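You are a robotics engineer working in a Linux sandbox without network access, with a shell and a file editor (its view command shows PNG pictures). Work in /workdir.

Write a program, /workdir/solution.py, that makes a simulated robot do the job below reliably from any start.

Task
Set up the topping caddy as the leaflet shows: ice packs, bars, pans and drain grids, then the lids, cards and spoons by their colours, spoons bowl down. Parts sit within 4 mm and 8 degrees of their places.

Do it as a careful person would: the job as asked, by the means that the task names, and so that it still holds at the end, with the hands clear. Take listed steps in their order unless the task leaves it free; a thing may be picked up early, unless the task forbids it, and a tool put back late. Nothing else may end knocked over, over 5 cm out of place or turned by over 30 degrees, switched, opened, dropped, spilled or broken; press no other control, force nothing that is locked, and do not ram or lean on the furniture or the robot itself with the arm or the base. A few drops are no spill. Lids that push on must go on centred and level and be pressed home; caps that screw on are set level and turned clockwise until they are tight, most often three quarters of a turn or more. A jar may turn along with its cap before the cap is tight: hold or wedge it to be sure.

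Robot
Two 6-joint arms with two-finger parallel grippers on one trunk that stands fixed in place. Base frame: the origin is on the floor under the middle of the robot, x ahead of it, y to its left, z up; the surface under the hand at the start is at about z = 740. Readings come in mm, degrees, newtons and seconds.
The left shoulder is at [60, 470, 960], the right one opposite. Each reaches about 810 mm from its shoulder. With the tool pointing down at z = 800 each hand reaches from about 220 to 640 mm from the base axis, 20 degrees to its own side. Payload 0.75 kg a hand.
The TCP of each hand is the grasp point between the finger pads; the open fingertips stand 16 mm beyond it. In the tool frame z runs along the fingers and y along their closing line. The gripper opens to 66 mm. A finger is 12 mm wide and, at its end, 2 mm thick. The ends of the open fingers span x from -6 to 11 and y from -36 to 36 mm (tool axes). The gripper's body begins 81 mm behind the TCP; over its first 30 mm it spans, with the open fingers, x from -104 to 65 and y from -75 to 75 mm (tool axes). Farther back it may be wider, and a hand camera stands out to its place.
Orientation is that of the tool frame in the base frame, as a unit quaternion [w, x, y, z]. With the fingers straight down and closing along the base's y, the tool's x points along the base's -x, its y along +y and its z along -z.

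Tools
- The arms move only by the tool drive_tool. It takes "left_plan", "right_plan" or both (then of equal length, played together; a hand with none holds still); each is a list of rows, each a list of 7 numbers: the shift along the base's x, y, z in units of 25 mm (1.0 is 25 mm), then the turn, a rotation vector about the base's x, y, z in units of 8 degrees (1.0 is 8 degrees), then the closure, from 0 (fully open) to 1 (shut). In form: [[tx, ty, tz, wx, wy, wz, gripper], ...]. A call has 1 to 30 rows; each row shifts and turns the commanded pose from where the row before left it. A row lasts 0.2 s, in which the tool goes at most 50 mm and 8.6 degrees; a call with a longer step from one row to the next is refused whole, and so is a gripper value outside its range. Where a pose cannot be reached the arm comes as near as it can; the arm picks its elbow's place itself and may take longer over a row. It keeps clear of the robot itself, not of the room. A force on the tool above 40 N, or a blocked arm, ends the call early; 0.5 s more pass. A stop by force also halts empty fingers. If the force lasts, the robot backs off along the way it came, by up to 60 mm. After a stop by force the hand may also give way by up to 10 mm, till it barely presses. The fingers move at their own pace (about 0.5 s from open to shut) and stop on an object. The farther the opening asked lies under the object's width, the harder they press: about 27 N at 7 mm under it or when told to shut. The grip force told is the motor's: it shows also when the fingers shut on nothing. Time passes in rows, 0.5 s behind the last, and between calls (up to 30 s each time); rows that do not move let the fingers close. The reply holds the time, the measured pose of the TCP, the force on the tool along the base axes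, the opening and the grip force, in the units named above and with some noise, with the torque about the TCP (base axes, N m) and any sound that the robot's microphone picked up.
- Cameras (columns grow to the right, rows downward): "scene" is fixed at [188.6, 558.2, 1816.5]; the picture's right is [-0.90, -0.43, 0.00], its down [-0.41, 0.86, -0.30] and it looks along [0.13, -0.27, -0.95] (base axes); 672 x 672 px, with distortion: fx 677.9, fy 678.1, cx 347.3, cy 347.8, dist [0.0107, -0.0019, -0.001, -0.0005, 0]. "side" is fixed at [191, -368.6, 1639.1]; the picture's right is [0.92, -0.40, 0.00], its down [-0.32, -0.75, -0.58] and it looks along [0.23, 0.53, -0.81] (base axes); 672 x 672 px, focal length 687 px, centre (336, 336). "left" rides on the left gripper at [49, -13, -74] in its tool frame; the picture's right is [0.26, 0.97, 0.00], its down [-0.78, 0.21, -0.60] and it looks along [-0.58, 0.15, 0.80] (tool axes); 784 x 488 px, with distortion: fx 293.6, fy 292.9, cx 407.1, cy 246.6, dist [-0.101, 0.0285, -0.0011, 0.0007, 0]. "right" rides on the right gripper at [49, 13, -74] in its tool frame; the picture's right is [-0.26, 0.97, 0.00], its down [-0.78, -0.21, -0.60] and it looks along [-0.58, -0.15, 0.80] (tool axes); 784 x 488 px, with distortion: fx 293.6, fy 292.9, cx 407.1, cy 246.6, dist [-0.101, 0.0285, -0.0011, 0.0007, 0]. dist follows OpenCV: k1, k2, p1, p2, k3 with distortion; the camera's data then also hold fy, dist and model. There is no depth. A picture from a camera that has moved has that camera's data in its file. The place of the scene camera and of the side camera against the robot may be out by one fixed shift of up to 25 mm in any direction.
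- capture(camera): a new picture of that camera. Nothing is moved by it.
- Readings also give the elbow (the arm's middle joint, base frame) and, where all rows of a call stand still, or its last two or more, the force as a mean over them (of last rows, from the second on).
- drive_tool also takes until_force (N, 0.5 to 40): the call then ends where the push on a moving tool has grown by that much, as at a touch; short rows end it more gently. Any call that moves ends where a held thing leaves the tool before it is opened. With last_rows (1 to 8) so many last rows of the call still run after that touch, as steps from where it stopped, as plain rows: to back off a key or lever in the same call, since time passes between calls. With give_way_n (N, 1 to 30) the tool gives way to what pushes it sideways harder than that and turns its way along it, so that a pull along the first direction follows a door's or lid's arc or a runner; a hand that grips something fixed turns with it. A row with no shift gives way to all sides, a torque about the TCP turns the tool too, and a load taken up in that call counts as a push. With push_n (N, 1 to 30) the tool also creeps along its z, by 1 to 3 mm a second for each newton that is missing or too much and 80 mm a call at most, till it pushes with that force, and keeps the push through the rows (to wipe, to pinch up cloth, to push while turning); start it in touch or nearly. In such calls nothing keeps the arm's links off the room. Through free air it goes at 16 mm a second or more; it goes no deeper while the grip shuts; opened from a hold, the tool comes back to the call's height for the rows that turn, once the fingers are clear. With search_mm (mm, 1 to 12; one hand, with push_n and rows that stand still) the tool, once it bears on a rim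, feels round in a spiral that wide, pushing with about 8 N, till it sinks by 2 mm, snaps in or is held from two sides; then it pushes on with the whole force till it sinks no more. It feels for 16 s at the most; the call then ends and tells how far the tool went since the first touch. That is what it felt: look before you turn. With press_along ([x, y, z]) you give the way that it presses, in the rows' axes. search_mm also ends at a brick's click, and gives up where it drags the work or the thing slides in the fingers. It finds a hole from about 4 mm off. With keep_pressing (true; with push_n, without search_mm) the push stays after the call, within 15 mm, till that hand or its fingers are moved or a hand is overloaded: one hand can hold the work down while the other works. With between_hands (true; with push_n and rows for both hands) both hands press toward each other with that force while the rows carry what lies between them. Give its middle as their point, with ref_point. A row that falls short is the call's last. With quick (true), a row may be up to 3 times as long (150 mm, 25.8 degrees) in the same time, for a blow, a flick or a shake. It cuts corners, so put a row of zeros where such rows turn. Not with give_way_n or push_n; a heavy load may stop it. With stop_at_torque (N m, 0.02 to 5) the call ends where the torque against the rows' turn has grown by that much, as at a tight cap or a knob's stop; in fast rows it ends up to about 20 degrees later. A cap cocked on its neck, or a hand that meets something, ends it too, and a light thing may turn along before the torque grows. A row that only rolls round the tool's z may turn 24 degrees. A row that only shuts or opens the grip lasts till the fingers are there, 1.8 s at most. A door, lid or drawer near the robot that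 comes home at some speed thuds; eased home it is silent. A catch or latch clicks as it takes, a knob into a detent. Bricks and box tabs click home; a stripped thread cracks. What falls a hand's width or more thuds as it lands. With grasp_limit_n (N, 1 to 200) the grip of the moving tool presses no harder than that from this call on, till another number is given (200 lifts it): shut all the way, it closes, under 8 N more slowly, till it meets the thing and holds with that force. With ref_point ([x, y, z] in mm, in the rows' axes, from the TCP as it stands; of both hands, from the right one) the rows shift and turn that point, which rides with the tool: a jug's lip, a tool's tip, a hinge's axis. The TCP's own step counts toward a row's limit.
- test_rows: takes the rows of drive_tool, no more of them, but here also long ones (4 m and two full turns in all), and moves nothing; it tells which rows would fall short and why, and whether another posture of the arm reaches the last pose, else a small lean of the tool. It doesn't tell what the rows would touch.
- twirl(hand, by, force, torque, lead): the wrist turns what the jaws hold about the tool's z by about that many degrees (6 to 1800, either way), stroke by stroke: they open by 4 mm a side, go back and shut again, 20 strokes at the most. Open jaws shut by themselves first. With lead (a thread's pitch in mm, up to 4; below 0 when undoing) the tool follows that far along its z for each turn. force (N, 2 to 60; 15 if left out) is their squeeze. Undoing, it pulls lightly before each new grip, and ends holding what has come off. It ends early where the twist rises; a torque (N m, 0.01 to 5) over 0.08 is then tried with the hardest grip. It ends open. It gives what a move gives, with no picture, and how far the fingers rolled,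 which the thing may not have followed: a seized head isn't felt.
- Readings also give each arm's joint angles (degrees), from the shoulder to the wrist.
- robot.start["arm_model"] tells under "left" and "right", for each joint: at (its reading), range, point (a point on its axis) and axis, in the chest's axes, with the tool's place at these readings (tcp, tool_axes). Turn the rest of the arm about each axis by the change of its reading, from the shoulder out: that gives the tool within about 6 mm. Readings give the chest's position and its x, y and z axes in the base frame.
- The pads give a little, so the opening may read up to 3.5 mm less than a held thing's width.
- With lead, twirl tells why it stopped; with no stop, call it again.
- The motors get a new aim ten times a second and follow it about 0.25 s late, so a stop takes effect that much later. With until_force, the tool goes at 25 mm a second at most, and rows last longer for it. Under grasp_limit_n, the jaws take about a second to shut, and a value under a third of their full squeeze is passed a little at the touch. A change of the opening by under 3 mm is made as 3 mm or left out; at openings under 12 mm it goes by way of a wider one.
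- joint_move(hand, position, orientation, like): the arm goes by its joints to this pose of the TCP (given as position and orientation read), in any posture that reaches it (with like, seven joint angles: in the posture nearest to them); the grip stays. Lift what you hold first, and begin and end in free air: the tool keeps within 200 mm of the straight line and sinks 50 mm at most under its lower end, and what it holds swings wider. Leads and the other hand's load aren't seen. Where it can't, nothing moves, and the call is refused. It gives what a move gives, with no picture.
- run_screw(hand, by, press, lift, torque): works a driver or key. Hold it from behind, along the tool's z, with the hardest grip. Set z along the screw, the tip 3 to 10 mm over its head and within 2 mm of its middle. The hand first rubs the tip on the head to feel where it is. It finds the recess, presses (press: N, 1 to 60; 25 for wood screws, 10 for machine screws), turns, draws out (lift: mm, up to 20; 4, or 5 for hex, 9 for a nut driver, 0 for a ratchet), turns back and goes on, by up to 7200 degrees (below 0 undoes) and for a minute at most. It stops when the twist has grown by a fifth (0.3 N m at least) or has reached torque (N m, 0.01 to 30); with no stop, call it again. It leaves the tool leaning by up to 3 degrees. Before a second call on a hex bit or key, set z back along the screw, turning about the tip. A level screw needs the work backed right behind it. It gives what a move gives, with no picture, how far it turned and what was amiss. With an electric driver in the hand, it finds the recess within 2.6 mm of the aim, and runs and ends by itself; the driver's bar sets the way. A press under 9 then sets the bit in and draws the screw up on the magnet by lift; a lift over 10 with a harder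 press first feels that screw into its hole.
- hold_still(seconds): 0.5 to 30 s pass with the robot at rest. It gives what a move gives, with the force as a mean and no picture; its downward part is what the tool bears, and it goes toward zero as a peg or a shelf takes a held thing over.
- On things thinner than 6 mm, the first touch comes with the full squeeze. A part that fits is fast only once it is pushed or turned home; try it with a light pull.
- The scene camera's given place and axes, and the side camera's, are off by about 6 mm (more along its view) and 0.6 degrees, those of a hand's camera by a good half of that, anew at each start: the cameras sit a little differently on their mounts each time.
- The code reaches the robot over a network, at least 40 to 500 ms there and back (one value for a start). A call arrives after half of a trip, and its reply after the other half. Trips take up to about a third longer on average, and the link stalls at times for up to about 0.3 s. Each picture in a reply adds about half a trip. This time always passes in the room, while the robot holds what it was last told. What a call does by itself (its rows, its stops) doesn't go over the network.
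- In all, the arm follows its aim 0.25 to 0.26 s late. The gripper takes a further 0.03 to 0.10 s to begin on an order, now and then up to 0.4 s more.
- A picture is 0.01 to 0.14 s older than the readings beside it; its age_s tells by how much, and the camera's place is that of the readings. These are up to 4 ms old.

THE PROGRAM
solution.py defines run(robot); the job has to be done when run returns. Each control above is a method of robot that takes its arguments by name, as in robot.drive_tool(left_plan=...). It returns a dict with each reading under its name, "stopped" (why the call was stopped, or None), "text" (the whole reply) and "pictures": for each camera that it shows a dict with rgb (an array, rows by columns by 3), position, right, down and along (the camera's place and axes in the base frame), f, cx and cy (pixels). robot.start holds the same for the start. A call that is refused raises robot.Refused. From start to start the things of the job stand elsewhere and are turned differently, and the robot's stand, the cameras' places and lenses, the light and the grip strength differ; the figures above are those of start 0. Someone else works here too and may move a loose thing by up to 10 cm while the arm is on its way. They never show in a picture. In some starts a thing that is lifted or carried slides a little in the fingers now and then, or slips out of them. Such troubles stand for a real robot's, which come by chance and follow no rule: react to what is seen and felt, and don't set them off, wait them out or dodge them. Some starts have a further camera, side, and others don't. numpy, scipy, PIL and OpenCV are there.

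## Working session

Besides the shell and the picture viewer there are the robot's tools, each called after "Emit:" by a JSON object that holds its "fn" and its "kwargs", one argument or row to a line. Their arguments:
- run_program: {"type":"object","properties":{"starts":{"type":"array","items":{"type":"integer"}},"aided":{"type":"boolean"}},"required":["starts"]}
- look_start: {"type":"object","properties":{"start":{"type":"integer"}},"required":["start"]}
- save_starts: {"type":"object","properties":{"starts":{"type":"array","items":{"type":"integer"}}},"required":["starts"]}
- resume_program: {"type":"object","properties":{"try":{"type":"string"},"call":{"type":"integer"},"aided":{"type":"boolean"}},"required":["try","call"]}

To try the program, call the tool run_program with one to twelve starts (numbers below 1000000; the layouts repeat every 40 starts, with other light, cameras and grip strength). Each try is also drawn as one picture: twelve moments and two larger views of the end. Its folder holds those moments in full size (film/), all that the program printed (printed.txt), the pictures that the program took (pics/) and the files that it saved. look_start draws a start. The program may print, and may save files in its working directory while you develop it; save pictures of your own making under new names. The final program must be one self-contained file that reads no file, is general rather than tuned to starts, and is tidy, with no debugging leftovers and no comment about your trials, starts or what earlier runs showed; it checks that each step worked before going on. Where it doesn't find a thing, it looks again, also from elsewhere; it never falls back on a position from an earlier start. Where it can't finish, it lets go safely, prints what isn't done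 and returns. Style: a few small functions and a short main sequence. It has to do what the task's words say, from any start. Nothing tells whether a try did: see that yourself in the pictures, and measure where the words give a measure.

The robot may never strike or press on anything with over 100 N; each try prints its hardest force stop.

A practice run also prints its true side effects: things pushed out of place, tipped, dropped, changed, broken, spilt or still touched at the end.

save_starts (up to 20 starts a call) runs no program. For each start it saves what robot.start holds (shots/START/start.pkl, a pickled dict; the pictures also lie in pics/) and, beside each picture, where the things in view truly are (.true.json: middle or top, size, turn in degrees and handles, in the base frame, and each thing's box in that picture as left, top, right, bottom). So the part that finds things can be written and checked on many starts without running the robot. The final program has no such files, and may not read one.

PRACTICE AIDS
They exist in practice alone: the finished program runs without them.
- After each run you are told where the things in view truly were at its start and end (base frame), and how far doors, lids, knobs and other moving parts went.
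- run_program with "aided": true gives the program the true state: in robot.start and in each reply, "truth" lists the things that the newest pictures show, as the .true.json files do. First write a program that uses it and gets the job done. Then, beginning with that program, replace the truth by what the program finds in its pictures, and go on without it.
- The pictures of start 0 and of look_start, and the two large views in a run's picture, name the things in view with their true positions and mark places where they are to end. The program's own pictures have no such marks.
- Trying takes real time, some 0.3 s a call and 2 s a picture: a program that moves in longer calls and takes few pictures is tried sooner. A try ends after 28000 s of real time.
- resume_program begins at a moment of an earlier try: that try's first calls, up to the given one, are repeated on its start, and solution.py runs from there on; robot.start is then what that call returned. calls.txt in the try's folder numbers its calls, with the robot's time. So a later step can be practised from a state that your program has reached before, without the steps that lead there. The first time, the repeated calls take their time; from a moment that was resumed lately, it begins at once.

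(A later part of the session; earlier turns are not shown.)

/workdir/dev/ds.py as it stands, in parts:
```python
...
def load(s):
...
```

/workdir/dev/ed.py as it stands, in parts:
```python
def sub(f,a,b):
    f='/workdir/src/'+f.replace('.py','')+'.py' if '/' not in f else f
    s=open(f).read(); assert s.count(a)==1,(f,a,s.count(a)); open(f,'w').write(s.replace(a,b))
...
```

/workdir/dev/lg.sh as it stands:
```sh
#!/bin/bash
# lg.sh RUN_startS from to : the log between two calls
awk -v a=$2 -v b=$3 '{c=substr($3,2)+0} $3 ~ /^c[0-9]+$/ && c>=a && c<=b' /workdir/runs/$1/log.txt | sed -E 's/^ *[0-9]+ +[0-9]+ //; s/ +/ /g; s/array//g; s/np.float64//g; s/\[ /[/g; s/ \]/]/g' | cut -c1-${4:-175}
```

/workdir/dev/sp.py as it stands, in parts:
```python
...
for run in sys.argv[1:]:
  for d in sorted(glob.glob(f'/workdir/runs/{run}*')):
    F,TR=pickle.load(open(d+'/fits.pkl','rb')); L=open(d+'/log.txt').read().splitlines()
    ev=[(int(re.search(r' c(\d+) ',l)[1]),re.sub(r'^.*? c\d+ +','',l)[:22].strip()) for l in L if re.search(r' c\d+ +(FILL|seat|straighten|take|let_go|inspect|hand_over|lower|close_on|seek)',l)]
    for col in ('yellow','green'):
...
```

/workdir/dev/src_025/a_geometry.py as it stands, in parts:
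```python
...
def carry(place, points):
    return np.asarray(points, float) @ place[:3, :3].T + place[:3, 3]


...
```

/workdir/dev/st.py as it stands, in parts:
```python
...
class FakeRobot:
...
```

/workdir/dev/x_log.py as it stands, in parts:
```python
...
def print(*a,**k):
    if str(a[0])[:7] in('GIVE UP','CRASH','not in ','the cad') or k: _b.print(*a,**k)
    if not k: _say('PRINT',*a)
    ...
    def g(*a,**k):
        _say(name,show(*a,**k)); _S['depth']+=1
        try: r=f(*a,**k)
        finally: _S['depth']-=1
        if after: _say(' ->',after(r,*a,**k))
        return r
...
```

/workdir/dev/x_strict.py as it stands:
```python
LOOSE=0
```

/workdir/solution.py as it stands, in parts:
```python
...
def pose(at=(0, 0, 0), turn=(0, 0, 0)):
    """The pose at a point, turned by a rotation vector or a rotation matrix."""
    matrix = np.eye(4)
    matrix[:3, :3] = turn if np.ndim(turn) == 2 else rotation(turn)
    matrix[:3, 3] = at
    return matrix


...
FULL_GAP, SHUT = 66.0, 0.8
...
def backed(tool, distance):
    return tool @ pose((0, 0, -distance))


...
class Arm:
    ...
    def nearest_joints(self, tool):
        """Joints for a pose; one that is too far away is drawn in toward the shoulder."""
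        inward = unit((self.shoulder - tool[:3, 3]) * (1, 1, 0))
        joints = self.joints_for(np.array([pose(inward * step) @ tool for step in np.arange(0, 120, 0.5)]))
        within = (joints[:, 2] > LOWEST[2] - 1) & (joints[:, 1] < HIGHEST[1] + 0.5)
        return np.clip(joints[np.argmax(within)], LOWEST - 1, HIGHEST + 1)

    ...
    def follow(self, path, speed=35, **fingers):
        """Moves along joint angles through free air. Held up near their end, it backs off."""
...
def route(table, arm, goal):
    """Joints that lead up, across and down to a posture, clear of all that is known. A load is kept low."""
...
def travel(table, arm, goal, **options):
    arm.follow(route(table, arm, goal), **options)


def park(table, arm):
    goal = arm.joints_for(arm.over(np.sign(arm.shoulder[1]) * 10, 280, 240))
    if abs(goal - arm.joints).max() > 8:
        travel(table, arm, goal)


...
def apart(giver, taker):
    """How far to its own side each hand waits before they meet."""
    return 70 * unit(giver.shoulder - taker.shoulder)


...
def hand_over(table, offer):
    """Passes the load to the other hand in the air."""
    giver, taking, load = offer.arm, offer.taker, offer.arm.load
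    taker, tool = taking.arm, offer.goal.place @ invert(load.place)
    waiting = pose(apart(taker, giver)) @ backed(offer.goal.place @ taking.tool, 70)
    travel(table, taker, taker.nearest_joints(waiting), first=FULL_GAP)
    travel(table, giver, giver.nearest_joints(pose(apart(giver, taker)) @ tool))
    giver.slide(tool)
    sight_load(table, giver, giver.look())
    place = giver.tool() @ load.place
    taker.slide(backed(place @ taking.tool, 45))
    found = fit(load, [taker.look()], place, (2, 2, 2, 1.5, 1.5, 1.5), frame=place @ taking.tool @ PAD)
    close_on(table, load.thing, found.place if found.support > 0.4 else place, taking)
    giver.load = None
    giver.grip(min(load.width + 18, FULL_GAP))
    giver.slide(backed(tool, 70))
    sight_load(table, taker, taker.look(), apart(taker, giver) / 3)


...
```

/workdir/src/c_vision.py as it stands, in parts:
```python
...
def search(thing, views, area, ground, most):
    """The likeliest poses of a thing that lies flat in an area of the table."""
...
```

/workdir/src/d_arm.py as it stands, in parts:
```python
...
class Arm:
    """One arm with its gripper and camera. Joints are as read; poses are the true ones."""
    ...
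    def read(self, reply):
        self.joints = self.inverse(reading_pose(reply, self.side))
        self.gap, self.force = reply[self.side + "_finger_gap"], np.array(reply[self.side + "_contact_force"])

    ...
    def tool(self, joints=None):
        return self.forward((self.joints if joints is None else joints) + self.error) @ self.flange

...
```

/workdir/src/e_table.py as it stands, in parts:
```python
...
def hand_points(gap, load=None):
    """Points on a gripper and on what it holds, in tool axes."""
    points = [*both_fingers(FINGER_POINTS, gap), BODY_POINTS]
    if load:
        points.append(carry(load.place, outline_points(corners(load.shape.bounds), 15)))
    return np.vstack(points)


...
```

```bash
cd /workdir; cat > dev/mo.py <<'E'
"""mo.py NAME RUN... : when things with NAME in their name move (aided runs)"""
import sys,glob,pickle,re,numpy as np
for run in sys.argv[2:]:
  for d in sorted(glob.glob(f'/workdir/runs/{run}*')):
    F,TR=pickle.load(open(d+'/fits.pkl','rb')); L=open(d+'/log.txt').read().splitlines()
    ev=[(int(re.search(r' c(\d+) ',l)[1]),re.sub(r'^.*? c\d+ +','',l)[:22].strip()) for l in L if re.search(r' c\d+ +(FILL|seat|straighten|take|let_go|inspect|hand_over|lower|close_on|seek|nudge|put_down)',l)]
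    last={}
    for c in sorted(TR):
        for t in TR[c] or []:
            if sys.argv[1] not in t['name']: continue
            k=t['name']
            if k in last and (np.linalg.norm(np.subtract(t['centre'],last[k][1]['centre']))>2.5 or abs(t['tilt']-last[k][1]['tilt'])>3):
                print(d[-12:],k,last[k][0],'->',c,np.subtract(t['centre'],last[k][1]['centre']),t['tilt'],[e[1] for e in ev if e[1][:4]=='FILL' and e[0]<c][-1:],[e[1] for e in ev if last[k][0]<=e[0]<c][-5:])
            last[k]=c,t
E
timeout 200 python - <<'E'
import pickle
F,TR=pickle.load(open('/workdir/runs/028_start124/fits.pkl','rb'))
print(sorted({t['name'] for c in TR for t in TR[c] or []}))
E
timeout 200 python dev/mo.py tray 028 027 | cut -c1-220| head -30;  timeout 200 python dev/mo.py "topping pan" 028 | cut -c1-220| head -30
```

```text
['cheese card', 'chives card', 'drain grid', 'green pan lid', 'green topping spoon', 'ice pack', 'pan bar', 'topping caddy', 'topping pan', 'yellow pan lid', 'yellow topping spoon']
028_start124 topping pan 2 -> 2 [  0. -94.   0.] 0 [] []
028_start124 topping pan 2 -> 2 [  0. -94.   0.] 0 [] []
028_start124 topping pan 2 -> 4 [  0. 188.   0.] 0 [] []
028_start124 topping pan 4 -> 4 [  0. -94.   0.] 0 [] []
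028_start124 topping pan 4 -> 4 [  0. -94.   0.] 0 [] []
028_start124 topping pan 4 -> 6 [  0. 188.   0.] 0 [] []
028_start124 topping pan 6 -> 6 [  0. -94.   0.] 0 [] []
028_start124 topping pan 6 -> 6 [  0. -94.   0.] 0 [] []
028_start124 topping pan 6 -> 8 [  0. 188.   0.] 0 [] []
028_start124 topping pan 8 -> 8 [  0. -94.   0.] 0 [] []
028_start124 topping pan 8 -> 8 [  0. -94.   0.] 0 [] []
028_start124 topping pan 8 -> 10 [  0. 188.   0.] 0 [] []
028_start124 topping pan 10 -> 10 [  0. -94.   0.] 0 [] []
028_start124 topping pan 10 -> 10 [  0. -94.   0.] 0 [] []
028_start124 topping pan 10 -> 13 [  0. 188.   0.] 0 [] []
028_start124 topping pan 13 -> 13 [  0. -94.   0.] 0 [] []
028_start124 topping pan 13 -> 13 [  0. -94.   0.] 0 [] []
028_start124 topping pan 13 -> 15 [  0. 188.   0.] 0 [] []
028_start124 topping pan 15 -> 15 [  0. -94.   0.] 0 [] []
028_start124 topping pan 15 -> 15 [  0. -94.   0.] 0 [] []
028_start124 topping pan 15 -> 18 [  0. 188.   0.] 0 [] []
028_start124 topping pan 18 -> 18 [  0. -94.   0.] 0 [] []
028_start124 topping pan 18 -> 18 [  0. -94.   0.] 0 [] []
028_start124 topping pan 18 -> 20 [  0. 188.   0.] 0 [] []
028_start124 topping pan 20 -> 20 [  0. -94.   0.] 0 [] []
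028_start124 topping pan 20 -> 20 [  0. -94.   0.] 0 [] []
028_start124 topping pan 20 -> 22 [  0. 188.   0.] 0 [] []
028_start124 topping pan 22 -> 22 [  0. -94.   0.] 0 [] []
028_start124 topping pan 22 -> 22 [  0. -94.   0.] 0 [] []
028_start124 topping pan 22 -> 24 [  0. 188.   0.] 0 [] []Traceback (most recent call last):
  File "/workdir/dev/mo.py", line 13, in <module>
    print(d[-12:],k,last[k][0],'->',c,np.subtract(t['centre'],last[k][1]['centre']),t['tilt'],[e[1] for e in ev if e[1][:4]=='FILL' and e[0]<c][-1:],[e[1] for e in ev if last[k][0]<=e[0]<c][-5:])
    ~~~~~^^^^^^^^^^^^^^^^^^^^^^^^^^^^^^^^^^^^^^^^^^^^^^^^^^^^^^^^^^^^^^^^^^^^^^^^^^^^^^^^^^^^^^^^^^^^^^^^^^^^^^^^^^^^^^^^^^^^^^^^^^^^^^^^^^^^^^^^^^^^^^^^^^^^^^^^^^^^^^^^^^^^^^^^^^^^^^^^^^^^^^^^^^
BrokenPipeError: [Errno 32] Broken pipe
```

```bash
cd /workdir; timeout 200 python dev/mo.py "pan lid" 028 2>&1| cut -c1-220| head -20
```

```text
028_start124 yellow pan lid 59 -> 66 [4. 0. 0.] 0 ['FILL yellow card -76.0'] ['close_on']
028_start124 green pan lid 59 -> 66 [5. 0. 0.] 0 ['FILL yellow card -76.0'] ['close_on']
028_start124 green pan lid 179 -> 186 [3. 1. 0.] 0 ['FILL green card 0.0'] ['close_on']
028_start124 yellow pan lid 231 -> 239 [3. 1. 0.] 0 ['FILL green card 0.0'] ['nudge']
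028_start124 green pan lid 231 -> 239 [3. 1. 0.] 0 ['FILL green card 0.0'] ['nudge']
028_start124 yellow pan lid 244 -> 253 [14.  7.  0.] 0 ['FILL green card 0.0'] ['nudge']
028_start124 green pan lid 244 -> 253 [12.  7.  0.] 0 ['FILL green card 0.0'] ['nudge']
028_start124 yellow pan lid 453 -> 460 [4. 0. 0.] 0 ['FILL red card 76.0'] ['close_on']
028_start124 green pan lid 453 -> 460 [6. 0. 0.] 0 ['FILL red card 76.0'] ['close_on']
028_start131 green pan lid 249 -> 257 [ 8. -5.  1.] 1 ['FILL red card 76.0'] ['close_on', 'take']
028_start145 yellow pan lid 179 -> 186 [4. 0. 0.] 0 ['FILL red card 76.0'] ['close_on']
028_start145 green pan lid 179 -> 186 [4. 0. 0.] 0 ['FILL red card 76.0'] ['close_on']
```

```bash
cd /workdir; bash dev/lg.sh 028_start124 57 67 170; echo; bash dev/lg.sh 028_start124 232 253 150 | grep -v "fit#"
```

```text
c58 L follow [676.1 391.2 837.5] d 48 miss [-0.8 0.8 -1.7] [0.1 0.4 0.2] q [-9 56 43 1 69 -95] gap 65.9 F [-5 0 1]
c59 fit#156 yellow card pic [57, 59] sup 0.92 n 108 [0.4 -0.1 1.5 -0.2 -0.1 -0.]
c59 fit#157 yellow card pic [57, 59] sup 0.92 n 126 [0.6 0.5 1.6 1.3 -0.2 -0.3]
c59 fit#158 yellow card pic [57, 59] sup 0.92 n 110 [0.4 -0.1 1.5 -0.3 -0.1 -0.]
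c59 fit#159 yellow card pic [59] sup 0.92 n 48 [-0.1 0.1 -0. -0. 0. -0.1]
c59 close_on 
c60 L settle [683.3 391.9 805.1] d 32 miss [0.9 -0.8 1.] [-0.1 0.1 0.1] q [-9 61 40 1 67 -94] gap 13.8 F [-7 0 1]
c61 L go_on 5 miss [0.4 0. 0.8] [-0.2 -0.1 0.1] q [-8.6 61. 40. 1.1 66.3 -94.3] F [2 0 2]
c62 L go_on 4 miss [0.2 -0.5 0.2] [-0.1 -0.2 0.1] q [-8.9 61.4 39.9 1.3 65.8 -94.7] F [-5 1 2]
c63 L go_on 12 miss [0.2 0.2 -0.8] [-0. -0.1 0.3] q [-8.9 63.5 38.2 1.5 65.5 -94.9] F [-5 0 2]
c64 L grip 0 gap 1.9 force 32.8 moved [0.2 0.1 0.1 0. 0.2 0.1]
c65 L creep [687.2 387.2 814.3] d 30 miss [1. -0.4 -1.1] [0.1 -0.1 -0.1] q [-9 62 36 1 69 -95] gap 1.9 F [1 0 -3]
c66 fit#160 yellow card pic [66] sup 0.95 n 37 [-0.9 0. -0.1 -0. -0.4 -0.1]
c66 fit#161 yellow card pic [66] sup 0.92 n 36 [-1. 0. -0.3 -0.2 -0.1 -0.3]
c67 L follow [648.2 349.2 813.4] d 54 miss [0.8 -0.3 -0.5] [-0.1 0.3 0.3] q [-14 45 71 5 42 -102] gap 1.9 F [8 -2 -2]

c232 L follow [670.1 574.3 799.2] d 65 miss [-0.7 -0.6 -3.1] [0.1 0.1 -0.1] q [7 52 61 5 47 -78] gap 0.0 F [2 1 1]
c233 L settle [671.8 571.1 786.3] d 10 miss [0.6 -0.3 1.9] [0.2 -0.1 0.2] q [7 53 60 5 46 -79] gap 0.0 F [1 0 1]
c234 L go_on 7 miss [-0.2 0.3 0.1] [0.2 -0.1 0.3] q [7.2 53.4 60.9 4.9 45.2 -78.7] F [2 0 1]
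c235 L go_on 5 miss [0.5 -0.7 -0.4] [0.2 -0.1 0.3] q [7.3 53.9 61. 5. 44.6 -78.7] F [1 0 2]
c236 L go_on 12 miss [0.9 0.3 6.] [0.3 -0.5 0.4] q [7.3 54.4 61.3 5. 43.4 -78.8] F [-3 -1 8]
c237 L go_on 25 miss [4.8 -20.8 1.7] [-0.4 -0.5 -1.8] q [8.1 55.3 59.4 3. 44. -75.1] F [-8 -4 8]
c238 L follow [675.7 578.9 819.8] d 50 miss [0.3 0.8 2.5] [0.1 -0.1 -0.] q [8 50 58 3 50 -75] gap 65.9 F [1 0 -3]
c239 plan 
c239 -> ('PLAN', 'hand over', 'left', (26.2), ([496.2, -40.4, 823.1, 60.1, -30.9, -12.1]), 'hold', ([0. , 15.4, 9.4, 69.3, -69.3, 69.3]))
c239 take 
c240 L follow [630.7 637.6 796.] d 78 miss [-0.9 -0.3 -0.3] [0. 0.3 -0.3] q [30 57 65 -58 63 117] gap 65.9 F [-5 -3 2]
c243 L follow [652.4 589.8 812.4] d 55 miss [0.4 -1.1 0.9] [0.1 0.1 -0.1] q [12 51 59 -5 56 -160] gap 65.9 F [1 1 2]
c244 plan 
c244 -> ('PLAN', 'seat', None, inf, None, 'hold', None)
c244 nudge 
c246 L follow [677.1 578.5 800.7] d 29 miss [-1.3 -0.3 -5.4] [0.1 0.4 -0.4] q [8 54 57 4 49 2] gap 0.0 F [4 0 1]
c247 L settle [678.7 575.3 787.7] d 9 miss [0.4 0.7 2.2] [-0.2 0.1 -0.1] q [7 55 56 4 49 2] gap 0.0 F [0 -1 1]
c248 L go_on 7 miss [0.1 -1. 0.1] [-0.2 0.3 -0.1] q [7.5 55.4 56.3 4.3 48.1 1.8] F [2 0 2]
c249 L go_on 5 miss [0.3 -0.1 1.] [-0.1 0. 0.] q [7.7 55.6 56.8 4.2 47.1 1.9] F [2 0 2]
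c250 L go_on 12 miss [0.9 0.2 5.7] [-0.1 -0.2 -0.] q [7.7 56.3 56.9 4.3 46.1 2.] F [-4 -1 7]
c251 L go_on 25 miss [4.3 -13.4 1.5] [-0.1 -0.7 -1.3] q [8.5 60.5 48.5 3. 49.7 4.6] F [-11 -3 8]
c252 L follow [694.7 587.1 820.9] d 50 miss [0.9 1.5 0.8] [-0.3 -0. 0.2] q [9 56 47 3 56 4] gap 65.9 F [2 0 -2]
c253 plan 
c253 -> ('PLAN', 'seat', None, inf, None, 'hold', None)
c253 nudge 
```

```bash
cd /workdir; grep -B6 -A2 "other arm" runs/027_start87/log.txt | grep -v "fit#" | sed -E 's/^ *[0-9]+ +[0-9]+ //; s/ +/ /g; s/array//g; s/np.float64//g' | cut -c1-190 | head -40; echo; bash dev/lg.sh 028_start158 140 147 170 | grep -v fit#
```

```text
c852 L follow [440.8 -21.4 932.4] d 44 miss [-1.2 0.4 -1.5] [ 0.5 0.4 -0.2] q [-52 50 37 -2 77 -47] gap 23.0 F [ 6 -8 0]
c852 PRINT the fingers met something at the red spoon
c852 plan 
c852 -> ('PLAN', 'hand over', 'right', (14.8), ([ 419.2, -120.1, 823.4, 8.9, -6.5, 70.3]), 'hold', ([ 0.6, -21.9, 18. , 124.7, 124.6, -5.4]))
c853 L follow [335.7 518.6 980. ] d 552 miss [ 0.1 -1.1 4.5] [ 0.1 -0. 0.1] q [ 9 -13 118 3 74 -2] gap 23.0 F [4 1 1]
c853 hand_over 
c854 TEXT left hand out of reach, approached as far as the arm can: row 26 (row 26: the arm would meet the other arm; short by 8.0 mm and 2.0 degrees)
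c854 L follow [319.9 -26.3 888.9] d 552 miss [106.1 159.9 31.6] [-19. 8. 48.] q [-56 24 90 40 59 75] gap 65.7 F [-3 4 1]
c854 PRINT the left arm did not get through: out of reach
c854 plan 
c854 -> ('PLAN', 'hand over', 'right', (14.8), ([ 365.9, -121. , 828. , 14.7, 5.9, 69.8]), 'hold', ([ 0.6, -21.9, 18. , 124.7, 124.6, -5.4]))
c855 L follow [335.7 518.6 980. ] d 400 miss [2. 1.9 2.6] [ 0.1 0.3 -0.2] q [ 9 -12 118 3 74 -2] gap 65.7 F [ 2 1 -1]
c855 hand_over 
c856 TEXT left hand out of reach, approached as far as the arm can: row 27 (row 27: the arm would meet the other arm; short by 18.0 mm and 5.0 degrees)
c856 L follow [282.9 -25.7 912.7] d 553 miss [107.9 134.7 24.4] [-11.9 7.3 44.9] q [-57 21 88 27 61 85] gap 65.7 F [-2 4 0]
c856 PRINT the left arm did not get through: out of reach
c856 plan 
c856 -> ('PLAN', 'hand over', 'right', (14.7), ([ 470.9, -122.6, 820.4, -1.7, -5.5, 70.1]), 'hold', ([ 0.6, -21.9, 18. , 124.7, 124.6, -5.4]))
c857 L follow [335.7 518.6 980. ] d 415 miss [ 2.1 0.5 -0.1] [0.3 0.3 0. ] q [ 9 -12 118 3 73 -2] gap 65.7 F [4 0 1]
c857 hand_over 
c858 TEXT left hand out of reach, approached as far as the arm can: row 28 (row 28: the arm would meet the other arm; short by 23.0 mm and 6.0 degrees)
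c858 L follow [366.9 -18.6 872.6] d 549 miss [ 74.9 114.2 23.5] [-13.3 6.8 31.3] q [-58 28 94 58 46 69] gap 65.7 F [-2 4 1]
c858 PRINT the left arm did not get through: out of reach

c140 L follow [403. 457.5 966.2] d 111 miss [-42.2 -49.5 -8.9] [-3.5 -2.1 -5.3] q [-18 -7 119 8 66 -16] gap 65.9 F [-2 2 0]
c140 PRINT the left arm is held up
c140 plan 
c140 -> ('PLAN', 'hand over', 'right', (8.4), ([486.9, -111. , 816.2, -34.3, 28.6, 95.9]), 'hold', ([-30. , 0.3, 6.3, -128. , 0.4, -126.5]))
c141 L follow [335.7 518.6 980.] d 116 miss [2. 3. 2.8] [0.1 -0.2 -0.1] q [11 -12 118 -3 74 4] gap 65.9 F [0 -1 -2]
c141 hand_over 
c142 L follow [472.6 37.6 894.2] d 510 miss [-0.3 1.1 -0.3] [0.1 -0.2 -0.1] q [-38 35 79 -42 41 69] gap 65.9 F [-4 2 0]
c144 R follow [490. -200. 840.] d 272 miss [15.3 -29.3 -24.3] [0.7 0.6 -6.6] q [10 41 91 62 62 58] gap 1.7 F [0 0 1]
c145 R follow [467.5 -184.9 836.4] d 62 miss [15.2 -26.7 -22.1] [2.2 0.4 -6.1] q [15 40 90 52 62 49] gap 1.7 F [-3 -1 2]
c145 PRINT the right arm is held up
c145 plan 
c145 -> ('PLAN', 'hand over', 'right', (8.7), ([490.4, -109.4, 867.4, -62.9, -6. , 105.7]), 'hold', ([-30. , 0.3, 6.3, -128. , 0.4, -126.5]))
c146 L follow [335.7 518.6 980.] d 506 miss [1.9 -0.4 -0.1] [-0.1 -0.2 -0.2] q [10 -12 119 -3 73 4] gap 65.9 F [4 1 0]
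c146 hand_over 
c147 L follow [410.2 4.7 929.4] d 521 miss [-2. -0.2 -1.5] [0.2 -0.2 0.1] q [-63 28 90 56 35 -38] gap 65.9 F [-2 5 1]
```

```bash
cd /workdir; cat dev/st.py | head -40; cat dev/build.py; cat dev/ed.py
```

```text
"""state of a logged run at a fit number"""
from ov import *
import re
class FakeRobot:
    def __init__(s): s.start=start(0)
def state(run,n,mounts=True):
    d,F,TR=load_run(run); L=open(d+'/log.txt').read()
    m=re.search(r'-> (\[\(array.*)',L)[1]; cal=eval(m.replace('array','np.array'))
    r=FakeRobot(); arms=[Arm(r,'left'),Arm(r,'right')]
    for a,(e,f) in zip(arms,cal):
        a.error,a.flange=e,from_twist(f)
        a.mount=[v[0]['mount'] for g in F[:n] for v in g['views'] if v[0]['side']==a.side][-1]
    t=Table(); t.things=[Thing(SH[a],b,c) for a,b,c in F[n]['others']]
    t.caddy=([x for x in t.things if x.shape is CADDY]+[None])[0]
    return t,arms,F
import glob,sys
s=''.join(open(f).read() for f in sorted(glob.glob('/workdir/src/[a-y]_*.py')))
for f in sys.argv[1:]: s+='\n\n'+open('/workdir/dev/'+f).read()
open('/workdir/solution.py','w').write(s); print(len(s.splitlines()),'lines')
def sub(f,a,b):
    f='/workdir/src/'+f.replace('.py','')+'.py' if '/' not in f else f
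    s=open(f).read(); assert s.count(a)==1,(f,a,s.count(a)); open(f,'w').write(s.replace(a,b))
def between(f,a,b,new):
    f='/workdir/src/'+f.replace('.py','')+'.py' if '/' not in f else f
    s=open(f).read(); i=s.index(a); j=s.index(b,i+1) if b else len(s); open(f,'w').write(s[:i]+new+s[j:])
```

```bash
cd /workdir/dev; cat > ho.py <<'E'
from st import *
import glob
r=FakeRobot(); A={s:Arm(r,s) for s in('left','right')}
out=[]
for d in sorted(glob.glob('/workdir/runs/02[4-8]*')):
    try: M=pickle.load(open(d+'/moves.pkl','rb'))
    except Exception: continue
    L=open(d+'/log.txt').read()
    for m in re.finditer(r' c(\d+) +hand_over',L):
        c=int(m[1]); nx=[x for x in M if x['call']>c][:1]
        if not nx: continue
        t=nx[0]; g=[x for x in M if x['call']<=c and x['side']!=t['side']][-1]
        G=carry(A[g['side']].tool(g['q']),hand_points(20))
        path=np.vstack([x['c'] for x in M if x['call'] in (t['call'],t['call']+1) and x['side']==t['side']])
        dist=min(cdist(carry(A[t['side']].tool(q),hand_points(66)),G).min() for q in path)
        seg=L[m.end():m.end()+900]
        out.append((round(dist),d[-12:],c,'other arm' in seg or 'held up' in seg))
out.sort(); print(len(out)); print(np.percentile([o[0] for o in out if not o[3]],[0,2,5,10,25,50]))
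print([ (o[0],o[3]) for o in out[:75]]); print([o for o in out if o[3] and o[0]>25])
E
timeout 280 python ho.py
```

```text
145
[  4.    69.46  94.95 132.9  203.75 254.5 ]
[(0, True), (0, True), (0, True), (1, True), (1, True), (1, True), (1, True), (1, True), (1, True), (1, True), (1, True), (1, True), (1, True), (2, True), (2, True), (4, True), (4, False), (10, True), (10, True), (61, False), (70, False), (80, True), (81, True), (81, True), (81, True), (81, True), (82, True), (82, True), (82, True), (83, False), (89, False), (96, False), (105, False), (108, False), (122, False), (128, False), (135, False), (139, True), (141, True), (141, True), (141, True), (141, True), (141, True), (141, True), (141, True), (141, True), (142, True), (142, True), (143, True), (143, True), (144, True), (144, True), (144, True), (145, True), (163, False), (168, False), (176, False), (179, False), (188, False), (190, False), (191, False), (192, False), (193, False), (199, False), (199, False), (200, False), (202, False), (202, True), (203, False), (206, False), (207, False), (211, False), (218, False), (223, False), (223, False)]
[(80, 's/025_start6', 884, True), (81, 's/025_start6', 877, True), (81, 's/025_start6', 892, True), (81, 's/025_start6', 896, True), (81, 's/025_start6', 908, True), (82, 's/025_start6', 888, True), (82, 's/025_start6', 900, True), (82, 's/025_start6', 904, True), (139, 's/025_start6', 880, True), (141, 's/025_start6', 840, True), (141, 's/025_start6', 843, True), (141, 's/025_start6', 849, True), (141, 's/025_start6', 852, True), (141, 's/025_start6', 855, True), (141, 's/025_start6', 864, True), (141, 's/025_start6', 867, True), (141, 's/025_start6', 873, True), (142, 's/025_start6', 837, True), (142, 's/025_start6', 861, True), (143, 's/025_start6', 846, True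), (143, 's/025_start6', 858, True), (144, 's/025_start6', 828, True), (144, 's/025_start6', 834, True), (144, 's/025_start6', 870, True), (145, 's/025_start6', 831, True), (202, 's/025_start6', 825, True), (444, 's/025_start6', 966, True), (444, 's/025_start6', 968, True), (444, 's/025_start6', 970, True)]
```

```bash
cd /workdir/dev; python - <<'E'
from ed import *
sub('h_hands','''    waiting = pose(apart(taker, giver)) @ backed(offer.goal.place @ taking.tool, 70)
    travel(table, taker, taker.nearest_joints(waiting), first=FULL_GAP)
''','''    waiting = pose(apart(taker, giver)) @ backed(offer.goal.place @ taking.tool, 70)
    way, hand = route(table, taker, taker.nearest_joints(waiting)), hand_points(FULL_GAP)
    if min(cdist(carry(taker.tool(joints), hand), carry(giver.tool(), hand)).min() for joints in way) < 70:
        park(table, giver)
    taker.follow(way, first=FULL_GAP)
''')
E
cd /workdir; ls runs | grep -E "^0(1[5-9]|2)" | awk -F_start '{printf "%s:%d ", $1, $2%40} END {print ""}'; python dev/build.py x_log.py x_strict.py x_guard.py x_lim.py; cd dev; timeout 280 python sim.py 1 -xx_log.py -xx_strict.py 2>&1 | tail -3; cd ..; tail -c 300 solution.py
```

```text
015:0 016:0 017:0 017:1 017:2 017:3 017:4 017:5 017:6 017:7 017:8 017:9 017:10 017:11 018:13 018:14 018:17 018:18 018:21 018:25 018:29 018:35 019:1 020:2 020:6 021:0 021:1 021:11 021:2 021:5 021:6 022:0 022:1 022:11 022:5 022:6 023:0 023:11 023:12 023:2 023:5 023:6 024:1 024:14 024:19 024:2 024:20 024:27 024:28 024:31 024:4 024:7 024:8 024:9 025:0 025:1 025:19 025:2 025:5 025:6 025:7 025:8 026:3 026:4 026:9 026:14 026:19 026:20 026:27 026:31 027:20 027:31 027:35 027:4 027:7 027:9 027:15 027:19 028:4 028:11 028:20 028:25 028:30 028:38 
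2387 lines
1 40 41 37 37 20 20 21 20 20 39 18 18 19 19 19 19 35 36 36 calls 516 59s {} {}
ck.extract_tb(_sys.exc_info()[2])][3:9])
    finally:
        g.off(); print('calls',g.n,'real %.0f s, in robot %.0f s, cpu %.0f s'%(_time.time()-t,g.busy,_time.process_time()),'rss',__import__('resource').getrusage(0).ru_maxrss//1024,flush=True)


LIMIT=2500; SPOONS=[(416,248),(507,225),(551,168)]
```

```bash
cd /workdir; nproc; free -g | head -2; for f in runs/027_start*/printed.txt; do grep -h "^calls" $f; done; sed -i 's/LIMIT=2500/LIMIT=3300/' dev/x_lim.py; python dev/build.py x_log.py x_strict.py x_guard.py x_lim.py; cp -r src dev/src_029; tail -1 solution.py
```

```text
2
               total        used        free      shared  buff/cache   available
Mem:               3           0           3           0           0           3
calls 823 real 930 s, in robot 693 s, cpu 149 s rss 236
calls 1116 real 1489 s, in robot 1038 s, cpu 349 s rss 218
calls 1280 real 1526 s, in robot 1233 s, cpu 203 s rss 319
calls 864 real 1012 s, in robot 793 s, cpu 136 s rss 226
calls 990 real 1295 s, in robot 923 s, cpu 274 s rss 334
calls 965 real 1143 s, in robot 886 s, cpu 171 s rss 217
calls 978 real 1257 s, in robot 949 s, cpu 205 s rss 260
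calls 1075 real 1334 s, in robot 1064 s, cpu 179 s rss 212
2387 lines
LIMIT=3300; SPOONS=[(416,248),(507,225),(551,168)]
```

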